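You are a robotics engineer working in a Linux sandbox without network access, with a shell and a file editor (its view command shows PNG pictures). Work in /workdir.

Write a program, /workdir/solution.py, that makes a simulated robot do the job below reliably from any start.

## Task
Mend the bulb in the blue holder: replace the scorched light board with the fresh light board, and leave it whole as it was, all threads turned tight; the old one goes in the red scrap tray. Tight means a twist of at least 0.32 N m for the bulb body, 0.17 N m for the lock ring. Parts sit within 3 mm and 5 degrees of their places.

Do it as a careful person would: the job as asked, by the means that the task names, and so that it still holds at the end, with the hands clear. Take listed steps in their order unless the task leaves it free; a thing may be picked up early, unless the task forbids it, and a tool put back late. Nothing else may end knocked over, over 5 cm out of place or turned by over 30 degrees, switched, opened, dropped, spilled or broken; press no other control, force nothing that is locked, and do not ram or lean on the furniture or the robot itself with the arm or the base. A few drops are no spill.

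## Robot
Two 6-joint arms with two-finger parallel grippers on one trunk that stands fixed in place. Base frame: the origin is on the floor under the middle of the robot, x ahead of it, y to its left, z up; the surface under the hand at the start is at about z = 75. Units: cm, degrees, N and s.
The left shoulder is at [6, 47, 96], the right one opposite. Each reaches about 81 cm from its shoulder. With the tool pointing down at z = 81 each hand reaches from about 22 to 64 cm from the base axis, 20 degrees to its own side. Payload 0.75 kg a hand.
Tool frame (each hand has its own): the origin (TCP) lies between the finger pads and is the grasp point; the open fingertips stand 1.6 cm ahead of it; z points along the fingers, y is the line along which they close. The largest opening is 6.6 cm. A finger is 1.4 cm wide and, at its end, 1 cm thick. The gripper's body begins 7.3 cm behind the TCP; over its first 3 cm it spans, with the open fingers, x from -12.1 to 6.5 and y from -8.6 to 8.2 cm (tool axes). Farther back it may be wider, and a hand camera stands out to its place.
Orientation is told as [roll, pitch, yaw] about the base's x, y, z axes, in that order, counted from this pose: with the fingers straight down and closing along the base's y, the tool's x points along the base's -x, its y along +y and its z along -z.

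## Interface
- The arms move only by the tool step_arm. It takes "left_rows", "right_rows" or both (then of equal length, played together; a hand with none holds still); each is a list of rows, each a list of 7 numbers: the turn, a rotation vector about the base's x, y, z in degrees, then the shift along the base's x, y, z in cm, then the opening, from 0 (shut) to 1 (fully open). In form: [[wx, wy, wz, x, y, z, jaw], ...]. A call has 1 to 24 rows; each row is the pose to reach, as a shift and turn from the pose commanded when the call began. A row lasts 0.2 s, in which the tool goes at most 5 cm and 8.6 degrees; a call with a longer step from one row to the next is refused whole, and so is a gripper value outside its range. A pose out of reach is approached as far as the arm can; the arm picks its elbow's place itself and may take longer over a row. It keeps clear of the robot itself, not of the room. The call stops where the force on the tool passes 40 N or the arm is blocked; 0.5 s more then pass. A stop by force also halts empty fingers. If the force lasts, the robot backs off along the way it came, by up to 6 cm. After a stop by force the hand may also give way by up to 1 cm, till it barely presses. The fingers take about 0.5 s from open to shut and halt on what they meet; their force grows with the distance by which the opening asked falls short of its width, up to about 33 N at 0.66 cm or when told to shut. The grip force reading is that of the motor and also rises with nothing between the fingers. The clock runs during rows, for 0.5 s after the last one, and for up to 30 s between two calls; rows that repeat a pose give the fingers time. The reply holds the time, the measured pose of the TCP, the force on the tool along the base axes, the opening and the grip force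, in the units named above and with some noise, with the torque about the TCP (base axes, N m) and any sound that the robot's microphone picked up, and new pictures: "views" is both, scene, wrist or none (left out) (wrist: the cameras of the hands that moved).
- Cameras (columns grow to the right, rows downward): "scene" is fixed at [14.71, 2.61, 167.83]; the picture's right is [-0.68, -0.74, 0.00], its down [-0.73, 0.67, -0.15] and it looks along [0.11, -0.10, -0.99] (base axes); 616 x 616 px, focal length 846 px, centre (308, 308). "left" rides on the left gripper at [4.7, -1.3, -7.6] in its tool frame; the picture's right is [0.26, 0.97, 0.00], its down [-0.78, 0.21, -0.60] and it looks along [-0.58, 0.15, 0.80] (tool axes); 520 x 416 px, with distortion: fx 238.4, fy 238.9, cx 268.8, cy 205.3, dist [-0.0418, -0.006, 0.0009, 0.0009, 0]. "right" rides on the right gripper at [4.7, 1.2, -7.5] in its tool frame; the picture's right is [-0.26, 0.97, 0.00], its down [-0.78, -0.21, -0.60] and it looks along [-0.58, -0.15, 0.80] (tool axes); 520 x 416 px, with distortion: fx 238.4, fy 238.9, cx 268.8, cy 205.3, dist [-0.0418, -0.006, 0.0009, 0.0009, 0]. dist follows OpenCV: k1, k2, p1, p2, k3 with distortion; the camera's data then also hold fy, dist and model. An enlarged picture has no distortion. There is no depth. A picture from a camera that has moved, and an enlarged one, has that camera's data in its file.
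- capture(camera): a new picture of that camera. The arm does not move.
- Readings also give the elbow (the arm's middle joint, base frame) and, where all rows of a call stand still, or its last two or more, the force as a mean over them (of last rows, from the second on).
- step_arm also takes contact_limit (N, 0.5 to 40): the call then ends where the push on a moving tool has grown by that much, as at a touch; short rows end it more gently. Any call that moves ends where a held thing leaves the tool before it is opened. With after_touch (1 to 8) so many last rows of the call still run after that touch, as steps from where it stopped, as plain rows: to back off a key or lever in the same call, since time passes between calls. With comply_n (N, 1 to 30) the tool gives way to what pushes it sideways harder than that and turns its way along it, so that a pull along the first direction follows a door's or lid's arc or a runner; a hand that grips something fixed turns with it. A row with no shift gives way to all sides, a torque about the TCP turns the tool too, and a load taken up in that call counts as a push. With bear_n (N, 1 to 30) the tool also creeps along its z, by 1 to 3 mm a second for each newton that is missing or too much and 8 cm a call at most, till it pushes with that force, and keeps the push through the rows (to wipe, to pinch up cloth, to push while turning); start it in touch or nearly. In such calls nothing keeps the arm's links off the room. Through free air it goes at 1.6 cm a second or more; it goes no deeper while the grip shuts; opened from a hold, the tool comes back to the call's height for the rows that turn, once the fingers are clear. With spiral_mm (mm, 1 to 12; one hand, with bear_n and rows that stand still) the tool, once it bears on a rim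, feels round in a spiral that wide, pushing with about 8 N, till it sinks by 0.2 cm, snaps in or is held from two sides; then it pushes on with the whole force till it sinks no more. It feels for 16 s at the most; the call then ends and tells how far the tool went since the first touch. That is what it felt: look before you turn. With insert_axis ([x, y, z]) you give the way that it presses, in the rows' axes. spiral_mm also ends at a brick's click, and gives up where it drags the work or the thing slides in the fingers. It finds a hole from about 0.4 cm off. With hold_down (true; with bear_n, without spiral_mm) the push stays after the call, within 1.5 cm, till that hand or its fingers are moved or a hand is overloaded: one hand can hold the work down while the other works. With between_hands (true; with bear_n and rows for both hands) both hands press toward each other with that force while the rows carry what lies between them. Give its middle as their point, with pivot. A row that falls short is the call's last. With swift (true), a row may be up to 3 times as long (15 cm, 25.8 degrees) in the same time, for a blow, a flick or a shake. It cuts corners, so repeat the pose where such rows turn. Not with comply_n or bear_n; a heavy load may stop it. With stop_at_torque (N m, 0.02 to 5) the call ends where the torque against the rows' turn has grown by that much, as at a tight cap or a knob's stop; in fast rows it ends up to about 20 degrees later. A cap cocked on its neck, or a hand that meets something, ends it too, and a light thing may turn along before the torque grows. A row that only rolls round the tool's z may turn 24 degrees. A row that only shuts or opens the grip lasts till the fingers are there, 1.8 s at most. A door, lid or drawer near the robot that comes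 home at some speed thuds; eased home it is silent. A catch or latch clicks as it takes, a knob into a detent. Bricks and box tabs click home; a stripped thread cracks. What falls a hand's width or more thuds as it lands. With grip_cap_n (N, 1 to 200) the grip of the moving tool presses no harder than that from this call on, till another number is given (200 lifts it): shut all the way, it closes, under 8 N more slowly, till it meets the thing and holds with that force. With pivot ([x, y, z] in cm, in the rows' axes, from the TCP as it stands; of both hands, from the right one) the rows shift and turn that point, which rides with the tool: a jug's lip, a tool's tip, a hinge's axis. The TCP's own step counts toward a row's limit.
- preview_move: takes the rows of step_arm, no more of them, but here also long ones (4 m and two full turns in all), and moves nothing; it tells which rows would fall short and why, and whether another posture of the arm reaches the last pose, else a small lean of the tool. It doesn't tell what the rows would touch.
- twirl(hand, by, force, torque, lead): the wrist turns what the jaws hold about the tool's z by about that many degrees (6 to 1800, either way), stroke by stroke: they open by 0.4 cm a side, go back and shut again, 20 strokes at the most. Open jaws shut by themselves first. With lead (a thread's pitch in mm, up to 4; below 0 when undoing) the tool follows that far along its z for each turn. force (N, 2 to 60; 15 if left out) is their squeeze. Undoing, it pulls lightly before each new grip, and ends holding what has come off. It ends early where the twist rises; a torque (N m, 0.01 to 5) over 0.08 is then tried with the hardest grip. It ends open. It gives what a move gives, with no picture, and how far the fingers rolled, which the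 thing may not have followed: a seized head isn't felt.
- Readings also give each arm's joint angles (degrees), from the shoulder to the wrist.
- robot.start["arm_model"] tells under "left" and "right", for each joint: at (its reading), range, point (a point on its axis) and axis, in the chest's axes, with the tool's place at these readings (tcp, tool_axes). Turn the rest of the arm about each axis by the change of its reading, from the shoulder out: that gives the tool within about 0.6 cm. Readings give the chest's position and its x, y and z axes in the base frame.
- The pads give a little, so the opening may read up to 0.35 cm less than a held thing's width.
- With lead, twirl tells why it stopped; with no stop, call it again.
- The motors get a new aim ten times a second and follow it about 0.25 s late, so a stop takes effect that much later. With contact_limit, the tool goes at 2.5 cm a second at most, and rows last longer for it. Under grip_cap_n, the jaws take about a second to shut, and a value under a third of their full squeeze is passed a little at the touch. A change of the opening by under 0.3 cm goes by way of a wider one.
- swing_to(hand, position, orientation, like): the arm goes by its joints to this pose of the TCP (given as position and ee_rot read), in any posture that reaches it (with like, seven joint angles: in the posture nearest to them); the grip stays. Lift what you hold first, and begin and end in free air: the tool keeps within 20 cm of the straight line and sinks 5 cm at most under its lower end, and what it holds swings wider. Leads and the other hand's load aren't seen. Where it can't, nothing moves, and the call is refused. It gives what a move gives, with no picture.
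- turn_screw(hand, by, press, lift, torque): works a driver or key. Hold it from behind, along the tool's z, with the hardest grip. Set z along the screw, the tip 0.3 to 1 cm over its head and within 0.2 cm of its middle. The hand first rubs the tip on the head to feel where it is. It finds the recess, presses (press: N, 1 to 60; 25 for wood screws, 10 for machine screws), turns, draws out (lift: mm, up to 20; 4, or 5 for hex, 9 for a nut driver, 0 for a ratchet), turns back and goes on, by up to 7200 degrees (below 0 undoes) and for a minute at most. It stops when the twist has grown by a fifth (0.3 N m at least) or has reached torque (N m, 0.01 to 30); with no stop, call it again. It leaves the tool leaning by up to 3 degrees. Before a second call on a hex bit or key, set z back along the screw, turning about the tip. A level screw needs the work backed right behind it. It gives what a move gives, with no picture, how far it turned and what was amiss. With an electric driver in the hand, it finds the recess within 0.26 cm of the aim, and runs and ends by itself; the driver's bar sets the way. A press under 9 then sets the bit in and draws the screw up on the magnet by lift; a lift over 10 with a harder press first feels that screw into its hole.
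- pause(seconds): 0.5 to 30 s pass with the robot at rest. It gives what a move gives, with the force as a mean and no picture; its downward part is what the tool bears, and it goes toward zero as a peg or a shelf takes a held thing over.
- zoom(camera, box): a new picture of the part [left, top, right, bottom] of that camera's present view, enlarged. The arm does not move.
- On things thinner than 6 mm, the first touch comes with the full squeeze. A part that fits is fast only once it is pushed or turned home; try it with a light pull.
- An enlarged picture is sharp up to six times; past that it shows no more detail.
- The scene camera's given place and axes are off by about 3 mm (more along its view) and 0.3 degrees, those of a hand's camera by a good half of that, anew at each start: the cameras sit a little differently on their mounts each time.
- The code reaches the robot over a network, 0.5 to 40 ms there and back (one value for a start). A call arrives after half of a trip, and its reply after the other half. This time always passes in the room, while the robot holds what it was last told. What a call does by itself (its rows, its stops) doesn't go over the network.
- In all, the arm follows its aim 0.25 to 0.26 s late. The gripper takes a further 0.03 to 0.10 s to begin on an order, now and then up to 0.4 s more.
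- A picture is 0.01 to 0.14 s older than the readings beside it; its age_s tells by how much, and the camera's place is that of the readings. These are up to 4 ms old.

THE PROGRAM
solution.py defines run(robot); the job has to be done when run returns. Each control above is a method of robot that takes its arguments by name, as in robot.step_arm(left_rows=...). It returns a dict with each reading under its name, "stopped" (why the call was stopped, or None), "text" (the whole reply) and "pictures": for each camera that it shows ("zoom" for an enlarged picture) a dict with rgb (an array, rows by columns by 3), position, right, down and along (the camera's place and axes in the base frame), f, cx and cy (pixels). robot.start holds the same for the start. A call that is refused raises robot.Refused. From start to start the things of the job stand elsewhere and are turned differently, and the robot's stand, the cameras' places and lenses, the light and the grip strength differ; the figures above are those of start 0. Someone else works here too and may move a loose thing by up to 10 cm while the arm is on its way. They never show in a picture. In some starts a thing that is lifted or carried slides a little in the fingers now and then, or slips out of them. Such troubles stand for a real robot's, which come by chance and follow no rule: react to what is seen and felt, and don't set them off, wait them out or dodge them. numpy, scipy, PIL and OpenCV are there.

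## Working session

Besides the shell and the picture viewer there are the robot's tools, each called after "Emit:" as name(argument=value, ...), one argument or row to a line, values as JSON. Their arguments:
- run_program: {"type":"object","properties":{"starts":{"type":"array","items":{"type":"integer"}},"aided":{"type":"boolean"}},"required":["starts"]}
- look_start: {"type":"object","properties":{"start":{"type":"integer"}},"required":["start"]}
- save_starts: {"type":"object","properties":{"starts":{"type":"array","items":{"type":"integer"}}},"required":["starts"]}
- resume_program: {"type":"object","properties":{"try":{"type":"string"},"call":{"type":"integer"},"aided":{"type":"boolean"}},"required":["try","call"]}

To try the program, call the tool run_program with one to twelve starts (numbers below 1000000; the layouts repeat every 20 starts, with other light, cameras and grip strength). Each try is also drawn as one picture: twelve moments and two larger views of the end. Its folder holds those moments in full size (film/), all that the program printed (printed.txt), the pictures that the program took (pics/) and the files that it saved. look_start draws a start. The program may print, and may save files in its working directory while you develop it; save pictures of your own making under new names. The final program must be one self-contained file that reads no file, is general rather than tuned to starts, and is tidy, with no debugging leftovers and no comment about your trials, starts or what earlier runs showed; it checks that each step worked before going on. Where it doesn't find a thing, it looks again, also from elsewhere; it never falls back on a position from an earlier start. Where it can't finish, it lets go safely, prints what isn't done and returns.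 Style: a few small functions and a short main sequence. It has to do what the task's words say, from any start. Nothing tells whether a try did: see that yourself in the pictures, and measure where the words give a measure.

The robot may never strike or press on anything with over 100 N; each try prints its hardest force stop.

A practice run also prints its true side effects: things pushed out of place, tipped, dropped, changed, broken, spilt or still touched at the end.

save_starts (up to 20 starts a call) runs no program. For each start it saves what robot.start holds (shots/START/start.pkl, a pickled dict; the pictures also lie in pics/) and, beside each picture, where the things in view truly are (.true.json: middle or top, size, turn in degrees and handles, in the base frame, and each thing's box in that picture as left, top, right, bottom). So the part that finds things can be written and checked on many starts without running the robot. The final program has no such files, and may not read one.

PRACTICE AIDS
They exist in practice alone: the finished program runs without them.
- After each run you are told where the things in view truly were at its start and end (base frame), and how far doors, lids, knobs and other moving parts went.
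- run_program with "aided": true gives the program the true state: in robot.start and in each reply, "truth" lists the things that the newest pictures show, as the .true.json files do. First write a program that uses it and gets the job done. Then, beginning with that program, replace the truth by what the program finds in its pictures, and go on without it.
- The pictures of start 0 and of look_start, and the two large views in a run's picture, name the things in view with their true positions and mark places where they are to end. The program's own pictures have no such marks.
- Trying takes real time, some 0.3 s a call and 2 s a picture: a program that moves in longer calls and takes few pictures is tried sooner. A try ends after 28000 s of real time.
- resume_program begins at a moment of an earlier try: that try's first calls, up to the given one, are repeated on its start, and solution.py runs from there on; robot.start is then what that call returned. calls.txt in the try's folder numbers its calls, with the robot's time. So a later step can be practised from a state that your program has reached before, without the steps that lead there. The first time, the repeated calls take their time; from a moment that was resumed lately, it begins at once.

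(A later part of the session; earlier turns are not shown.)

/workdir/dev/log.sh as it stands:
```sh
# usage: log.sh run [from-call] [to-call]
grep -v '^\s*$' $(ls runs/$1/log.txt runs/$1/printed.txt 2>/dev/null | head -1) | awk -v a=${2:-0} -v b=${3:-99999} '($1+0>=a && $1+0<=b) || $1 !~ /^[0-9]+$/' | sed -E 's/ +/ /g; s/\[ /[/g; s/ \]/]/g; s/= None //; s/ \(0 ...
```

```bash
cd /workdir && grep -h "DROP " runs/044_start31[579]/log.txt | cut -c1-140; W=215 sh dev/log.sh 044_start315 244 440 | grep -v "realign\|locate .* \[0\.[0-3]"
```

```text
243   250  DROP fresh board row 2 of 5 from [ 35.48 -10.21  80.04] t0.5 step [-0.22 -0.42 10.09]
544   530  DROP dome row 1 of 5 from [28.84 -8.02 79.96] t0.6 step [-0.1  -0.44 10.18]
228   227  DROP fresh board row 2 of 4 from [ 32.42 -18.46  80.36] t0.3 step [-0.19 -0.32  9.8 ]
398   390  DROP dome row 0 of 5 from [ 27.14 -13.83  90.36] t0.3 step [ 3.76  9.8  -0.91]
243   252  DROP fresh board row 2 of 5 from [26.99  9.81 90.3 ] t0.2 step [ 9.38 -3.95 -1.18]
245 253 MISHAP the fresh board isn't in the fingers
245 253 > recover 
245 253 > press_in fresh board
245 253 > search fresh board
250 258 < locate fresh board = [35.63 -10.06 74.62] t0.1 [0.97 1.] TRUE [35.8 -10.2 75.02] t0 y-120.0
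250 258 < search = [35.63 -10.06 74.62] t0.1 
250 258 > fetch right fresh board
254 265 < locate fresh board = [35.78 -10.09 75.03] t0.4 [0.96 1.] TRUE [35.8 -10.2 75.02] t0 y-120.0
256 266 < locate fresh board = [35.8 -10.16 75.02] t0.4 [0.87 0.99] TRUE [35.8 -10.2 75.02] t0 y-120.0
262 271 lower [[35.8 -10.16 77.17] t0.0 10] True 6 9.03:2 8.42:3 8.10:2 7.84:3 7.38:2 7.24:2 | tool [35.72 -10.14 77.24] t0.5 tw-100 F[0.2 0.8 2.2] Mz0.06 w2.79 
268 278 < check_load right held [-0.09 0. 0.01 -0.14 -0.87 0.] [0.81, 0.83, 0.84] -> [35.87 0.52 87.93] t0.5 TRUE [36. 0.4 87.92] t1 y-14.0
272 280 < check_load right held [-0.14 -0.01 0.03 -0.03 0.34 0.] [0.98, 0.96, 0.96] -> [35.91 0.8 86.58] t1.1 TRUE [36. 0.5 86.62] t0 y-14.0
287 291 lower [[35.74 0.53 85.63] t0.3 18 snap] False 11 6.33:12 6.32:15 6.28:15 6.20:16 6.19:15 6.15:17 6.03:19 | tool [36. 0.76 86.03] t2.2 tw-1 F[0.9 0.1 18.9] Mz0.05 w1.14 TRUE [36.1 0.7 84.22] t7 y-11.0
288 293 MISHAP the fresh board doesn't snap home
288 293 > recover 
290 294 > press_in fresh board
290 294 > search fresh board
298 299 < locate fresh board [20.49 31.75 74.99] t0.0 [0. 0.06] TRUE [36. 0.5 84.12] t0 y-8.0
302 306 < on_bulb fresh board = [35.82 0.67 84.08] t0.3 fit [-0.01 0.02 0.13 -0.13 0.26 -0.] [0.93 0.97] TRUE [36. 0.5 84.12] t0 y-8.0
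302 306 < search = [35.82 0.67 84.08] t0.3 
302 306 > take_off right fresh board
311 314 lower [[35.83 0.65 86.15] t0.0 10] True 5 7.64:2 7.15:2 6.87:3 6.63:2 6.18:2 | tool [35.77 0.64 86.18] t0.3 tw-1 F[-0.2 2.3 2.] Mz0.00 w2.78 
312 315 grip moved [0.02 -0.01 -0.17 0.03 -0.14 0.]
312 315 < take_hold right tool [35.79 0.63 86.01] t0.3 tw-1 F[0. 1.3 2.1] Mz0.04 w1.12 TRUE [36. 0.5 84.12] t0 y-8.0
314 317 pull [25] True 2 6.43:-4 6.82:-3 | tool [35.78 0.76 86.82] t0.6 tw-1 F[0.9 0.9 -3.4] Mz0.03 w1.12 TRUE [36. 0.7 84.82] t0 y-8.0
317 319 < check_load right held [0.01 0. -0.24 0.02 0.3 0.] [0.86, 0.86, 0.72] -> [35.84 0.56 88.26] t0.1 TRUE [36.1 0.4 88.22] t0 y-9.0
320 320 < check_load right held [-0.03 -0.01 -0.25 -0.09 1.92 -0.] [1.0, 0.97, 0.95] -> [35.89 0.65 86.65] t1.5 TRUE [36. 0.5 86.62] t0 y-8.0
326 325 HEARD snap
326 325 lower [[35.77 0.58 85.35] t1.9 18 snap] False 4 6.72:2 6.29:2 6.06:2 5.89:8 | tool [35.81 0.59 85.89] t1.6 tw-2 F[2.1 2.4 7.5] Mz-0.03 w1.12 TRUE [36. 0.5 83.92] t1 y-8.0
333 330 < on_bulb fresh board = [35.85 0.66 83.94] t0.4 fit [0.01 0.01 -0.01 -0.21 0.32 -0.] [0.93 1.] TRUE [36. 0.5 83.92] t0 y-8.0
333 330 > screw_on 
333 330 > fetch right lock ring
336 333 < locate lock ring = [28.31 -15.28 74.87] t0.1 [0.9 0.85] TRUE [28.4 -15.4 75.] t0 y34.0
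338 335 < locate lock ring = [28.34 -15.32 74.99] t0.2 [0.86 0.89] TRUE [28.4 -15.4 75.] t0 y34.0
345 340 lower [[28.34 -15.32 76.84] t0.0 10] True 7 8.55:2 8.06:2 7.67:3 7.43:3 7.23:3 7.06:2 6.91:3 | tool [28.29 -15.33 76.91] t0.1 tw1 F[-0.3 0.7 2.7] Mz0.06 w6.62 
346 342 grip moved [-0.06 -0.09 -0.13 -0.33 0.23 0.09]
351 349 < check_load right held [-0.12 -0.01 -0.1 0.14 0.45 -0.] [0.97, 0.63, 0.72] -> [35.64 0.71 88.16] t1.1 TRUE [35.8 0.6 88.2] t1 y-174.0
354 350 < check_load right held [-0.12 -0.01 -0.09 0.6 0.48 0.] [0.93, 0.93, 0.55] -> [35.92 0.68 86.75] t0.6 TRUE [36. 0.5 86.7] t2 y-175.0
360 355 lower [[35.95 0.72 85.76] t0.8 8] False 4 6.63:2 6.34:2 6.24:7 6.23:9 | tool [35.95 0.7 86.23] t0.7 tw149 F[3. 1.8 9.3] Mz0.01 w5.15 TRUE [36. 0.5 84.5] t0 y-174.0
361 356 roll 30 tool [35.98 0.67 86.21] t0.7 tw120 F[1. -0.2 10.3] Mz0.05 w5.15 TRUE [36. 0.5 84.4] t0 y157.0 (0) 
361 356 > tighten right
373 366 lower [[35.83 0.65 86.5] t0.0 10] True 5 7.81:3 7.23:3 7.04:3 6.70:2 6.31:2 | tool [35.82 0.6 86.31] t0.2 tw158 F[1.4 2.9 1.5] Mz-0.01 w6.60 
374 367 grip moved [-0.04 0.02 -0.18 0.14 -0.01 0.1]
374 367 < take_hold right tool [35.78 0.62 86.13] t0.1 tw158 F[-4.1 -5.9 0.4] Mz-0.01 w5.05 TRUE [36. 0.5 84.4] t0 y157.0
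376 371 STOP stopped in row 14 (right hand): the torque grew by the amount asked; the commanded pose is now 
376 371 roll 300 tool [35.85 0.69 86.06] t0.1 tw-8 F[0.3 1.4 0.3] Mz-0.29 w5.05 TRUE [36. 0.5 84.4] t0 y-9.0 (0) 
377 372 roll 8 tool [35.84 0.7 86.06] t0.1 tw-11 F[-2.2 -3.2 -1.3] Mz0.40 w5.05 TRUE [36. 0.5 84.4] t0 y-13.0 (0) 
378 373 roll 2 tool [35.84 0.7 86.06] t0.2 tw-14 F[4.3 4.6 0.5] Mz0.40 w5.05 TRUE [36. 0.5 84.4] t0 y-15.0 (0) 
379 374 roll 2 tool [35.84 0.7 86.05] t0.2 tw-16 F[3.2 5.1 1.9] Mz0.43 w5.05 TRUE [36. 0.5 84.4] t0 y-18.0 (0) 
380 374 roll 2 tool [35.84 0.7 86.05] t0.3 tw-19 F[3.9 4.2 1.7] Mz0.43 w5.05 TRUE [36. 0.5 84.4] t0 y-20.0 (0) 
381 375 roll 2 tool [35.84 0.7 86.05] t0.2 tw-21 F[3.6 4.3 0.6] Mz0.35 w5.05 TRUE [36. 0.5 84.4] t0 y-23.0 (0) 
382 376 roll 2 tool [35.84 0.7 86.05] t0.2 tw-24 F[4.1 4.5 1.] Mz0.48 w5.05 TRUE [36. 0.5 84.4] t0 y-25.0 (0) 
383 377 roll 2 tool [35.84 0.69 86.05] t0.3 tw-26 F[3.4 3.5 2.4] Mz0.45 w5.05 TRUE [36. 0.5 84.4] t0 y-27.0 (0) 
384 377 roll 2 tool [35.84 0.69 86.05] t0.3 tw-28 F[-0.3 -3.3 0.] Mz0.50 w5.05 TRUE [36. 0.5 84.4] t0 y-29.0 (0) 
385 378 roll 2 tool [35.84 0.68 86.05] t0.3 tw-31 F[-0.2 -2.9 -1.1] Mz0.37 w5.05 TRUE [36. 0.5 84.4] t0 y-32.0 (0) 
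386 379 roll 2 tool [35.84 0.68 86.05] t0.3 tw-34 F[0.4 -2.3 0.] Mz0.40 w5.05 TRUE [36. 0.5 84.4] t0 y-35.0 (0) 
391 383 roll 2 tool [35.78 0.66 86.07] t0.7 tw-47 F[-1.8 -2.9 -0.7] Mz0.34 w5.06 TRUE [36. 0.5 84.4] t0 y-47.0 (0) 
392 383 roll 2 tool [35.76 0.66 86.08] t0.8 tw-49 F[-1.7 -3.9 -0.1] Mz0.39 w5.06 TRUE [36. 0.5 84.4] t0 y-49.0 (0) 
393 384 roll 2 tool [35.76 0.65 86.08] t0.7 tw-51 F[-5. -8.8 -3.5] Mz0.42 w5.06 TRUE [36. 0.5 84.4] t0 y-51.0 (0) 
394 385 roll 2 tool [35.75 0.65 86.08] t0.9 tw-54 F[-5. -7.2 -4.4] Mz0.36 w5.06 TRUE [36. 0.5 84.4] t0 y-54.0 (0) 
395 386 roll 2 tool [35.75 0.66 86.07] t0.8 tw-57 F[-0.4 -1.9 -1.7] Mz0.31 w5.06 TRUE [36. 0.5 84.4] t0 y-56.0 (0) 
397 387 roll 2 tool [35.74 0.66 86.07] t0.9 tw-62 F[-1.3 -5.2 -1.4] Mz0.35 w5.06 TRUE [36. 0.5 84.4] t0 y-61.0 (0) 
398 388 roll 2 tool [35.75 0.66 86.07] t1.2 tw-64 F[-1.9 -3.4 -3.9] Mz0.35 w5.06 TRUE [36. 0.5 84.4] t0 y-63.0 (0) 
399 389 roll 2 tool [35.75 0.66 86.07] t1.2 tw-67 F[-5.4 -9.6 -4.2] Mz0.39 w5.06 TRUE [36. 0.5 84.4] t0 y-66.0 (0) 
400 390 roll 2 tool [35.76 0.68 86.07] t1.2 tw-69 F[-5. -8.8 -3.3] Mz0.41 w5.06 TRUE [36. 0.5 84.4] t0 y-68.0 (0) 
401 390 roll 2 tool [35.76 0.68 86.07] t1.2 tw-71 F[-4.1 -9.7 -3.1] Mz0.53 w5.04 TRUE [36. 0.5 84.4] t0 y-70.0 (0) 
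402 391 roll 2 tool [35.76 0.69 86.07] t1.2 tw-73 F[-5.6 -10.3 -2.7] Mz0.50 w5.04 TRUE [36. 0.5 84.4] t0 y-72.0 (0) 
403 392 roll 2 tool [35.75 0.69 86.07] t1.3 tw-76 F[-5.4 -10.3 0.] Mz0.59 w5.04 TRUE [36. 0.5 84.4] t0 y-75.0 (0) 
403 392 < tighten = False 
403 392 MISHAP the lock ring doesn't go on tight
403 392 > recover 
405 394 > screw_on 
405 394 > search lock ring
419 406 < on_bulb lock ring = [35.78 0.63 84.31] t1.1 fit [-0.05 -0.02 0.11 -0.89 0.58 -0.] [0.92 0.91] TRUE [36. 0.5 84.4] t0 y-76.0
419 406 < search = [35.78 0.63 84.31] t1.1 
419 406 > take_off right lock ring
429 415 lower [[35.83 0.65 86.5] t0.0 10] True 6 8.07:3 7.57:1 7.30:2 6.92:3 6.73:3 6.56:1 | tool [35.81 0.6 86.56] t0.6 tw-162 F[-2.8 -4. 1.3] Mz-0.05 w6.61 
430 417 < take_hold right tool [35.81 0.61 86.56] t0.7 tw-162 F[-6.8 -10.2 2.2] Mz0.00 w5.06 TRUE [36. 0.5 84.4] t0 y-76.0
431 417 pull [4] False 1 6.60:-23 | tool [35.77 0.58 86.6] t0.8 tw-162 F[-5.9 -8.7 -23.2] Mz-0.05 w5.07 TRUE [36. 0.5 84.4] t0 y-76.0
434 424 roll -300 tool [35.81 0.66 86.89] t0.9 tw158 F[0.8 3.2 -2.] Mz-0.01 w5.06 TRUE [36. 0.5 84.6] t1 y-115.0 (0) 
437 426 pull [9] True 3 6.91:-4 7.16:-4 7.61:-2 | tool [35.89 0.8 87.61] t1.3 tw158 F[4.9 6.5 -2.2] Mz-0.02 w5.06 TRUE [36.1 0.7 85.3] t1 y-115.0
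440 429 < check_load right held [0.02 -0.01 0.42 -0.68 0.68 -0.] [0.94, 0.64, 0.58] -> [35.87 0.68 88.] t1.0 TRUE [36.1 0.5 88.] t1 y-126.0
```

```bash
cd /workdir && W=215 sh dev/log.sh 044_start317 396 582 | grep -v "realign"
```

```text
398 390 DROP dome row 0 of 5 from [27.14 -13.83 90.36] t0.3 step [3.76 9.8 -0.91]
399 392 HEARD thud
400 394 MISHAP the dome isn't in the fingers
400 394 > recover 
400 394 > press_in dome
400 394 > search dome
404 398 < locate dome [23.19 -14.21 76.23] t2.6 [0.73] TRUE [22.9 -14.9 75.] t180 y-72.0
405 398 < locate dome [20.56 -33.65 75.02] t0.1 [0.08] TRUE [22.9 -14.9 75.] t180 y-72.0
406 398 < locate dome [38.2 7.35 75.21] t0.4 [0.24] TRUE [22.9 -14.9 75.] t180 y-72.0
407 398 < locate dome [48.62 3.82 75.1] t0.3 [0.17] TRUE [22.9 -14.9 75.] t180 y-72.0
408 398 < locate dome [41.88 -23.18 74.85] t0.5 [0.22] TRUE [22.9 -14.9 75.] t180 y-72.0
409 398 < locate dome [48.47 -2.39 75.21] t0.2 [0.23] TRUE [22.9 -14.9 75.] t180 y-72.0
412 403 < on_bulb dome fit [0.11 0.13 -0.09 0.84 -0.23 0.] [0.26] TRUE [22.9 -14.9 75.] t180 y-72.0
416 410 < locate dome [31.33 -4.88 75.27] t1.3 [0.39] TRUE [22.9 -14.9 75.] t180 y-72.0
417 410 < locate dome [37.61 6.59 74.68] t0.3 [0.29] TRUE [22.9 -14.9 75.] t180 y-72.0
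418 410 < locate dome [48.47 22.64 74.99] t0.4 [0.21] TRUE [22.9 -14.9 75.] t180 y-72.0
419 410 < locate dome [48.26 -31.03 75.06] t0.3 [0.27] TRUE [22.9 -14.9 75.] t180 y-72.0
420 410 < locate dome [48.65 -4.9 75.42] t0.3 [0.19] TRUE [22.9 -14.9 75.] t180 y-72.0
421 410 < locate dome [46.88 -16.38 74.9] t0.2 [0.14] TRUE [22.9 -14.9 75.] t180 y-72.0
425 414 < locate dome [37.53 6.63 74.78] t0.1 [0.29] TRUE [22.9 -14.9 75.] t180 y-72.0
426 414 < locate dome [48.38 -0.86 74.76] t0.2 [0.21] TRUE [22.9 -14.9 75.] t180 y-72.0
430 418 < locate dome [31.03 -4.62 75.36] t0.8 [0.5] TRUE [22.9 -14.9 75.] t180 y-72.0
435 426 < locate dome = [22.75 -13.75 75.92] t0.2 [0.65] TRUE [22.9 -14.9 75.] t180 y-72.0
435 426 < search = [22.75 -13.75 75.92] t0.2 
435 426 > fetch right dome
439 431 < locate dome = [23.12 -14.5 76.8] t0.8 [0.65] TRUE [22.9 -14.9 75.] t180 y-72.0
441 432 < locate dome = [23.19 -14.38 76.81] t1.3 [0.51] TRUE [22.9 -14.9 75.] t180 y-72.0
449 438 lower [[23.19 -14.38 78.66] t0.0 10] True 8 0.00:2 9.62:3 9.28:3 9.13:2 8.98:2 8.81:3 8.63:2 | tool [23.14 -14.48 78.63] t0.3 tw-56 F[-0.5 -1. 2.2] Mz0.07 w6.61 
455 445 < check_load right held [-0.07 0. -0.06 0. -0.35 0.] [0.51, 0.5, 0.44] -> [31.05 -4.13 88.17] t0.2 TRUE [30.9 -4.8 86.4] t179 y-16.0
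480 466 settle 0.15 (-16 -29 -121|1.2) (-15 -28 -123|1.1) (-19 -22 -123|1.8) (-15 -17 -127|1.7) (-9 -8 -124|1.2) (5 7 -124|0.7) (-9 -7 -121|1.1) (-10 -9 -123|1.1) (-11 -6 -120|1.6) (-3 5 -123|1.3) (-7 2 -118|0.6) (-
481 466 < check_load right held [-0.07 0. -0.06 0. -0.35 0.] [0.38, 0.42, 0.44] -> [31.24 -3.81 87.72] t0.9 TRUE [30.8 -4.8 86.1] t169 y-18.0
506 487 settle 0.07 (-12 -24 -216|2.5) (-12 -24 -218|2.5) (-16 -29 -216|2.0) (-15 -31 -218|2.0) (-11 -2 -241|1.8) (-31 -27 -198|2.2) (-29 -27 -202|1.9) (-30 -52 -192|2.6) (-10 -45 -194|2.1) (-5 -50 -189|2.5) (-4 -45
507 488 lower [[31.14 -3.97 85.74] t0.3 18 snap] False 1 8.72:25 | tool [31.46 -3.66 88.72] t1.9 tw1 F[1.8 3.3 24.7] Mz0.03 w5.77 TRUE [30.8 -5.1 86.2] t148 y-20.0
508 489 MISHAP the dome doesn't snap home
508 489 > recover 
509 490 > press_in dome
513 492 < check_load right held [-0.07 0. -0.06 0. -0.35 0.] [0.33, 0.31, 0.29] -> [31.3 -3.71 87.96] t0.2 TRUE [30.7 -5.2 87.3] t146 y-20.0
523 500 settle 0.15 (-4 2 -35|0.3) (5 6 -60|0.4) (0 1 -38|0.2) (-1 -1 -70|0.3) (-14 -7 -37|0.6) (-16 -18 -108|1.4) (-4 -1 -36|0.6) (23 16 -40|0.4) (-9 -6 -39|1.0)
524 500 < check_load right held [-0.07 0. -0.06 0. -0.35 0.] [0.34, 0.3, 0.25] -> [31.29 -3.86 86.99] t0.9 TRUE [30.6 -5.4 86.3] t146 y-20.0
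549 520 settle 0.07 (-26 -23 -149|1.8) (-8 -1 -150|1.0) (-20 -22 -143|2.2) (-1 -4 -147|1.4) (-16 -29 -141|2.0) (-4 -4 -142|1.2) (-21 -32 -132|1.6) (-18 -32 -133|1.6) (-18 -27 -130|1.9) (-2 -3 -127|1.2) (-5 -9 -114|1
552 522 lower [[31.14 -3.97 85.74] t0.3 18 snap] False 3 7.88:16 7.80:18 7.73:21 | tool [31.26 -3.55 87.73] t1.6 tw1 F[0. 1. 20.7] Mz-0.01 w5.79 TRUE [30.2 -5.5 86.7] t106 y-26.0
553 524 MISHAP the dome doesn't snap home
553 524 > recover 
554 524 > press_in dome
558 527 < check_load right held [-0.07 0. -0.06 0. -0.35 0.] [0.18, 0.2, 0.1] -> [31.23 -3.76 87.9] t0.4 TRUE [30.3 -5.8 88.7] t103 y-28.0
561 528 < check_load right held [-0.07 0. -0.06 0. -0.35 0.] [0.13, 0.11, 0.12] -> [31.17 -4. 86.67] t0.3 TRUE [30.2 -6. 87.5] t103 y-28.0
576 540 settle 0.07 (-8 -10 -48|0.6) (-7 -8 -54|0.6) (8 10 -42|0.3) (21 27 -46|0.3) (5 -17 -40|0.5) (1 -25 -37|0.7) (-35 -10 -46|0.8) (-34 -5 -35|0.6) (-32 -4 -34|0.5) (23 -19 -40|0.4) (22 -18 -35|0.4) (-2 20 -35|0.
579 542 lower [[31.14 -3.97 85.74] t0.3 18 snap] False 3 7.49:16 7.43:17 7.35:21 | tool [31.45 -3.61 87.35] t1.6 tw1 F[0.2 0.2 21.4] Mz0.04 w5.71 TRUE [30.4 -5.6 86.9] t89 y-30.0
580 543 MISHAP the dome doesn't snap home
580 543 > recover 
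581 544 > press_in dome
```

```bash
cd /workdir && wc -l src/* final.py && cat src/p1_geom.py src/p2_const.py src/p3_vision.py
```

```text
    86 src/p1_geom.py
    76 src/p2_const.py
   234 src/p3_vision.py
   282 src/p4_arm.py
   299 src/p5_bench.py
   179 src/p6_job.py
  1156 final.py
  2312 total
from dataclasses import dataclass

import cv2
import numpy as np
from scipy import ndimage
from scipy.optimize import least_squares
from scipy.spatial import cKDTree
from scipy.spatial.transform import Rotation

# ---------------------------------------------------------------- poses (4 x 4; cm and degrees)

FINGERS_DOWN = np.diag([-1.0, 1.0, -1.0])


def turn(rotvec):
    return Rotation.from_rotvec(np.array(rotvec, float), degrees=True).as_matrix()


def rotvec(matrix):
    return Rotation.from_matrix(matrix[:3, :3]).as_rotvec(degrees=True)


def pose(point=(0, 0, 0), axes=np.eye(3)):
    out = np.eye(4)
    out[:3, :3], out[:3, 3] = axes, point
    return out


def lift(height):
    return pose((0, 0, height))


def standing(point, yaw=0.0):
    return pose(point, turn((0, 0, yaw)))


def upright(point, yaw):
    """A tool pose with the fingers straight down."""
    return standing(point, yaw) @ pose(axes=FINGERS_DOWN)


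def nudge(start, step):
    """The pose shifted by step[:3] and turned about its own origin by step[3:]."""
    return pose(start[:3, 3] + step[:3], turn(step[3:]) @ start[:3, :3])


def gap(start, goal):
    """The step that nudges start to goal."""
    return np.r_[goal[:3, 3] - start[:3, 3], rotvec(goal[:3, :3] @ start[:3, :3].T)]


def place(frame, points):
    return np.asarray(points, float) @ frame[:3, :3].T + frame[:3, 3]


def heading(tool):
    """The yaw of a tool pose."""
    return np.degrees(np.arctan2(-tool[0, 1], tool[1, 1]))


def tilt(frame):
    return np.degrees(np.arccos(min(1.0, abs(frame[2, 2]))))


def wrap(angle):
    return (angle + 180) % 360 - 180


def length(vector):
    return float(np.linalg.norm(vector))


def lathe(*profile):
    """Points on the circles (radius, height) of a turned shape."""
    angles = np.radians(np.arange(0, 360, 7.5))
    return np.array([(r * np.cos(a), r * np.sin(a), z) for r, z in profile for a in angles])


def block(xs, ys, zs):
    return np.array([(x, y, z) for x in xs for y in ys for z in zs], float)


def sheet(centre, half, height, pitch=0.25):
    """A level grid of points round a centre."""
    xs, ys = (c + np.arange(-h, h + pitch / 2, pitch) for c, h in zip(centre, half))
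    return np.stack(np.broadcast_arrays(xs[:, None], ys[None, :], float(height)), -1)


# ---------------------------------------------------------------- the things and the hand

TABLE = 75.0
RIM = 84.4                   # height of the bulb body's rim; the holder's frame has its origin there
PITCH = 0.15                 # of the lock ring's thread
THREAD = 0.3                 # its length
TIGHT = 0.58                 # N m as read: enough for the ring and for the body, which takes the same twist
TRIES = 8                    # attempts at each step

EDGE_MIN = 5                 # weakest colour step that counts as an edge
WOOD, BLUE, RED = (1, 0, -1), (-0.6, 0, 0.6), (1, -0.5, -0.5)


@dataclass(eq=False)
class Part:
    """A loose thing; its frame has the origin in the middle of its underside."""
    name: str
    model: list              # (convex shape, tint) pairs, the nearest to the camera first
    seat: float = 0.0        # height of its underside over the rim, when it is fitted
    width: float = 0.0       # where it is gripped
    grasp: float = 0.0       # height of the TCP over its underside
    opening: float = 0.0     # of the fingers, to pass round it
    rough: float = 0.0       # how wavy its edges are

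    @property
    def points(self):
        return np.vstack([shape for shape, _ in self.model])

    @property
    def in_hand(self):
        """Its frame in the tool's, when it is held as meant."""
        return pose((0, 0, self.grasp), FINGERS_DOWN)


CAP = [(2.95 * np.cos(a), 1.55 + 2.65 * np.sin(a)) for a in np.radians(np.arange(0, 91, 7.5))]
BOARD = [(lathe((0.62, 0.15), (0.62, 2.08)), None), (lathe((2.57, 0), (2.57, 0.15)), None)]
DOME = Part("dome", [(lathe((2.92, 0), *CAP), None)], 0.05, 5.85, 1.85, 6.6)
RING_TOP = [(lathe((2.16, 1.35)), None), (lathe((2.57, 1.35)), None)]
RING = Part("lock ring", [RING_TOP[0], (lathe((2.57, 0), (2.57, 1.35)), None)], -0.2, 5.08, 1.85, 6.6, 0.05)
OLD = Part("scorched board", BOARD, -0.45, 1.13, 2.15, 2.8)
FRESH = Part("fresh board", BOARD, -0.45, 1.13, 2.15, 2.8)
TRAY = Part("scrap tray", [(block((-5.5, 5.5), (-4.5, 4.5), (1.0, 2.2)), RED)])
TRAY_FLOOR = 0.4

BODY = [(1.8, -4.0), (2.89, -0.45), (2.89, 0.0)]
BASE = [(lathe((2.9, -7.8), (2.9, -7.5)), BLUE), (block((-4.51, 4.51), (-4.51, 4.51), (-9.4, -7.8)), WOOD)]
WHOLE_BULB = [(lathe(*BODY, (2.92, DOME.seat), *[(r, z + DOME.seat) for r, z in CAP]), None)] + BASE
BULB_TOP = RIM + DOME.seat + CAP[-1][1]
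POST_TOP = RIM + OLD.seat + 2.15

FULL_OPEN = 6.6
TIP = 1.6                    # of the fingers, ahead of the TCP
HAND = np.vstack([block(np.linspace(-3.6, 3.6, 5), np.linspace(-8.6, 8.6, 11), (-7.3,)),
                  block((5, 6.5), (-3, -1.5, 0, 1.5, 3), (-7.3,)),
                  block(np.linspace(-12.1, -5, 5), (-4, -2, 0, 2, 4), (-7.3,))])
CHEST = 16.5                 # how far the robot's chest stands out, with a margin
STIFFNESS = 18.0             # of an arm, in N per cm
EASY_LEAN, MAX_LEAN = 9, 17  # of the tool, to reach a thing
JOINTS = [0, 1, 3, 4, 5, 6]  # the arm's real joints among the seven readings


def fingers(width):
    """The two fingers as convex bodies in the tool's frame."""
    return [np.vstack([block((-0.6, 0.6), (0, 0.6), (TIP,)), block((-0.9, 0.9), (0,), (-5.5,)),
                       block((-3, 3), (1.6, 4), (-5.5,))]) * (1, side, 1) + (0, side * width / 2, 0)
            for side in (-1, 1)]


class Mishap(Exception):
    """An attempt at a step went wrong."""


class Trouble(Exception):
    """A step can't be finished."""


# ---------------------------------------------------------------- fitting outlines to pictures

class View:
    """A picture with its camera."""

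    def __init__(self, picture):
        self.rgb = picture["rgb"]
        self.camera = pose(picture["position"], np.c_[picture["right"], picture["down"], picture["along"]])
        self.focal = np.array([picture["f"], picture.get("fy", picture["f"])])
        self.centre = np.array([picture["cx"], picture["cy"]])
        self.radial = picture.get("dist", (0, 0))[:2]
        self.size = np.array(self.rgb.shape[1::-1])
        self.smooth = cv2.GaussianBlur(self.rgb.astype(np.float32), (0, 0), 0.9)
        self.blind = np.zeros(self.rgb.shape[:2], np.uint8)

    def project(self, points):
        local = (np.asarray(points, float) - self.camera[:3, 3]) @ self.camera[:3, :3]
        flat = local[..., :2] / np.maximum(local[..., 2:], 0.3)
        r2 = np.minimum((flat ** 2).sum(-1, keepdims=True), 3.0)
        return self.centre + self.focal * flat * (1 + r2 * (self.radial[0] + r2 * self.radial[1]))

    def colours(self, pixels):
        """The colours at an n x m grid of pixel positions; NaN outside the picture."""
        grid = (pixels - 0.5).astype(np.float32)
        return cv2.remap(self.smooth, grid, None, cv2.INTER_LINEAR, borderValue=(np.nan,) * 3)

    def sample(self, points):
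        """The colours at an n x m grid of points; NaN where they aren't in sight."""
        pixels = self.project(points)
        cols, rows = np.moveaxis(np.clip(pixels, 0, self.size - 1).astype(int), -1, 0)
        return np.where(self.blind[rows, cols, None] > 0, np.nan, self.colours(pixels))

    def pixels_per_cm(self, point):
        return self.focal[0] / max(1.0, (point - self.camera[:3, 3]) @ self.camera[:3, 2])

    def mask(self, bodies):
        """The pixels covered by convex bodies, with a margin."""
        mask = np.zeros(self.rgb.shape[:2], np.uint8)
        for body in bodies:
            hull = cv2.convexHull(np.clip(self.project(body), -2e4, 2e4).astype(np.int32))
            cv2.fillConvexPoly(mask, hull, 1)
            cv2.polylines(mask, [hull], True, 1, 6)
        return mask


def outline(view, frame, shape, hidden):
    """Points on the visible outline of a convex shape, and their outward normals in the picture."""
    pixels = view.project(place(frame, shape))
    ring = cv2.convexHull(pixels.astype(np.float32), returnPoints=False).ravel()
    ring = np.r_[ring, ring[0]]
    sides = np.diff(pixels[ring], axis=0)
    run = np.r_[0, np.cumsum(np.linalg.norm(sides, axis=1) + 1e-6)]
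    marks = np.linspace(0, run[-1], int(np.clip(run[-1] / 4, 40, 200)), endpoint=False)
    side = np.searchsorted(run, marks, "right") - 1
    points = np.c_[tuple(np.interp(marks, run, shape[ring, k]) for k in range(3))]
    normals = sides[side][:, ::-1] * (1, -1) / np.diff(run)[side, None]
    spots = view.project(place(frame, points))
    normals *= np.sign(((spots - pixels.mean(0)) * normals).sum(1))[:, None]
    cols, rows = np.clip(spots, 0, view.size - 1).astype(int).T
    seen = ((spots > 3) & (spots < view.size - 3)).all(1) & (hidden[rows, cols] == 0)
    return points[seen], normals[seen]


def edge_strength(view, spots, normals, offsets, tint):
    """How sharply the tint (with None: any colour) falls outward, at offsets along each normal."""
    line = spots[:, None] + normals[:, None] * offsets[None, :, None]
    fall = view.colours(line - 0.7 * normals[:, None]) - view.colours(line + 0.7 * normals[:, None])
    strength = np.linalg.norm(fall, axis=2) / 1.5 if tint is None else fall @ np.array(tint, np.float32)
    return np.maximum(np.nan_to_num(strength), 0)


def best_shift(view, spots, normals, tint, reach):
    """The shift in the picture, of reach pixels at most, that lays an outline on the most edges."""
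    offsets = np.arange(-reach - 1.0, reach + 2)
    votes = np.sqrt(np.minimum(edge_strength(view, spots, normals, offsets, tint), 30))
    votes = ndimage.gaussian_filter1d(ndimage.maximum_filter1d(votes, 3, axis=1), 1 + reach / 25, axis=1)
    steps = np.arange(-reach, reach + 1, 1 + reach // 25)
    shifts = np.array([(x, y) for x in steps for y in steps if x * x + y * y <= reach ** 2])
    columns = np.rint(shifts @ normals.T + reach + 1).astype(int)
    return shifts[votes[np.arange(len(spots)), columns].sum(1).argmax()]


def find_edges(view, spots, normals, tint, window):
    """The strongest edge near each spot, to a fraction of a pixel, and whether there is one."""
    offsets = np.arange(-window, window + 0.25, 0.5)
    strength = edge_strength(view, spots, normals, offsets, tint)
    peak = (strength * (1 - 0.4 * (offsets / window) ** 2))[:, 1:-1].argmax(1) + 1
    before, top, after = (strength[np.arange(len(spots)), peak + k] for k in (-1, 0, 1))
    fine = np.clip((after - before) / (4 * np.maximum(2 * top - before - after, 1e-3)), -0.5, 0.5)
    found = (top > EDGE_MIN) & (top >= 0.95 * np.maximum(before, after))
    return spots + normals * (offsets[peak] + fine)[:, None], found


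def fit(view, model, guess, spread, reach, rough=0.0):
    """The pose at which a model's outlines lie on the picture's edges, and the share of each that does.

    spread tells how far the guess may be off (3 shifts, 3 turns). Outlines are sought within reach cm;
    the true ones may be wavy by rough cm.
    """
    step, grain = np.zeros(6), max(1.0, rough * view.pixels_per_cm(guess[:3, 3]))
    for window in (7, 5, 3, 2.5):
        frame, hidden, matches = nudge(guess, step), view.blind, []
        for shape, tint in model:
            points, normals = outline(view, frame, shape, hidden)
            hidden = hidden | view.mask([place(frame, shape)])
            if len(points) < 8:
                matches.append((points[:0], normals[:0], normals[:0], 8))
                continue
            spots = view.project(place(frame, points))
            if window == 7:
                pixels = int(reach * view.pixels_per_cm(place(frame, shape).mean(0))) + 1
                spots = spots + best_shift(view, spots, normals, tint, pixels)
            edges, found = find_edges(view, spots, normals, tint, min(window, 3 + 4 * reach) + grain - 1)
            matches.append((points[found], normals[found], edges[found], len(points)))

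        def misfits(trial):
            moved = nudge(guess, trial)
            return [((view.project(place(moved, p)) - e) * n).sum(1) / grain for p, n, e, _ in matches]

        def residuals(trial):
            misfit = np.concatenate(misfits(trial))
            soft = misfit * np.sqrt(np.log1p(misfit ** 2 + 1e-9) / (misfit ** 2 + 1e-9))
            return np.r_[0.6 * soft, trial / spread]

        step = least_squares(residuals, step, x_scale=[0.1] * 3 + [1] * 3, max_nfev=25).x
    return nudge(guess, step), [(np.abs(m) < 1.3).sum() / match[3] for m, match in zip(misfits(step), matches)]


def best(fits):
    return max(fits, key=lambda found: min(found[1]))


def zoom_box(view, points):
    """A box of the picture's own shape, inside it, round these points."""
    pixels = np.clip(view.project(points), 0, view.size)
    low, high = pixels.min(0), pixels.max(0)
    size = view.size * np.clip(((high - low) / view.size).max(), 1 / 6, 1)
    corner = np.clip((low + high - size) / 2, 0, view.size - size)
    return [int(v) for v in (*corner, *(corner + size))]


def around(frame, radius=4.5):
    return place(frame, lathe((radius, 0), (radius - 1, 3.5)))


# ---------------------------------------------------------------- finding things in pictures

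def round_things(view, grid):
    """The points of a level grid where something light, about as wide as the bulb's parts, stands out."""
    shade = np.log(view.sample(grid)[..., 2] + 10)
    light = ndimage.maximum_filter(np.nan_to_num(shade), 3)
    contrasts = []
    for angle in np.radians(np.arange(0, 360, 22.5)):
        way = np.array([np.cos(angle), np.sin(angle)]) / (grid[1, 0, 0] - grid[0, 0, 0])
        inner, outer = (ndimage.shift(image, -np.rint(way * radius), order=0, cval=np.nan)
                        for image, radius in ((light, 2.3), (shade, 3.9)))
        contrasts.append(np.nan_to_num(inner - outer))
    score = ndimage.gaussian_filter(np.percentile(contrasts, 30, axis=0), 1)
    peaks = (score == ndimage.maximum_filter(score, 21)) & (score > 0.12)
    return list(grid[peaks][np.argsort(-score[peaks])][:8])


def red_things(view, grid):
    """The pose of the largest red patch on a level grid, in a list, if it is large enough for the tray."""
    red, green, blue = np.moveaxis(view.sample(grid) + 5, -1, 0)
    labels, count = ndimage.label((red > 1.5 * green) & (blue > 0.8 * green))
    patch = grid[labels == np.bincount(labels.ravel(), minlength=2)[1:].argmax() + 1]
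    if len(patch) * (grid[1, 0, 0] - grid[0, 0, 0]) ** 2 < 25:
        return []
    centre, (along, across), angle = cv2.minAreaRect(patch[:, :2].astype(np.float32))
    return [standing((*centre, TABLE), angle if along > across else angle + 90)]


def candidates(view, part, centre, half):
    """Poses on the bench, within half (x, y) of the centre, where the part may be."""
    if part is TRAY:
        return red_things(view, sheet(centre, half, TABLE + 2))
    return [pose((*point[:2], TABLE)) for point in round_things(view, sheet(centre, half, TABLE + 0.8))]


def in_line(view, frame, other):
    """Whether parts at these two poses would cover each other in a view."""
    here, there = (view.project(place(each, (0, 0, 1))) for each in (frame, other))
    return length(here - there) < 2.8 * view.pixels_per_cm(other[:3, 3])


def tones(view, frame, *circles):
    """The colours in sight on circles (radius, height) round a frame's axis."""
    colours = view.sample(place(frame, lathe(*circles))[None])[0]
    return colours[~np.isnan(colours[:, 0])] + 5


def scorched(view, frame):
    """Whether some sector of a board is both darker and browner than the rest."""
    circles = np.array([lathe((radius, 0.15)) for radius in np.linspace(1.3, 2.2, 7)])
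    shade = np.log(view.sample(place(frame, circles)) + 5)
    stain = np.nan_to_num((shade - np.nanmedian(shade, axis=(0, 1))) @ (3, 0, -4))
    return ndimage.uniform_filter1d(stain.mean(0), 3, mode="wrap").max() > 0.65


def hollow(view, frame):
    """Whether the middle of a round thing is much darker than its edge."""
    middle, edge = tones(view, frame, (1.0, 0.6), (1.4, 0.6)), tones(view, frame, (2.35, 1.0))
    return min(len(middle), len(edge)) > 0 and np.percentile(middle[:, 2], 75) < 0.65 * np.median(edge[:, 2])


def locate(view, part, guess):
    """The pose of a thing of the part's shape that lies near the guess, else None."""
    spread = (1, 1, 0.25, 1, 1, 15 if part is TRAY else 0.01)
    frame, shares = fit(view, part.model, guess, spread, 1.5, part.rough)
    return frame if shares[-1] > 0.5 and min(shares) > 0.35 and abs(frame[2, 3] - guess[2, 3]) < 1.0 else None


def recognise(view, part, guess):
    """The part's pose if it is what lies near the guess, else None."""
    frame = locate(view, part, guess)
    if frame is None or part is TRAY:
        return frame
    if hollow(view, frame) != (part is RING) or part.model is BOARD and scorched(view, frame) != (part is OLD):
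        return None
    return frame


def not_mat(view, holder, half):
    """The points round the holder where the view shows anything but the bare mat."""
    grid = sheet(holder[:2, 3], half, TABLE, 0.5)
    shade = np.log(view.sample(grid) + 10)
    mat = np.log(np.median(tones(view, holder, (7.5, TABLE - RIM), (9, TABLE - RIM)), axis=0) + 5)
    unlike = shade - mat
    plain = (np.abs(unlike).max(-1) < 0.42) & (np.ptp(unlike, axis=-1) < 0.2)
    plain[[0, -1]] = plain[:, [0, -1]] = False
    return grid[~plain][:, :2]
```

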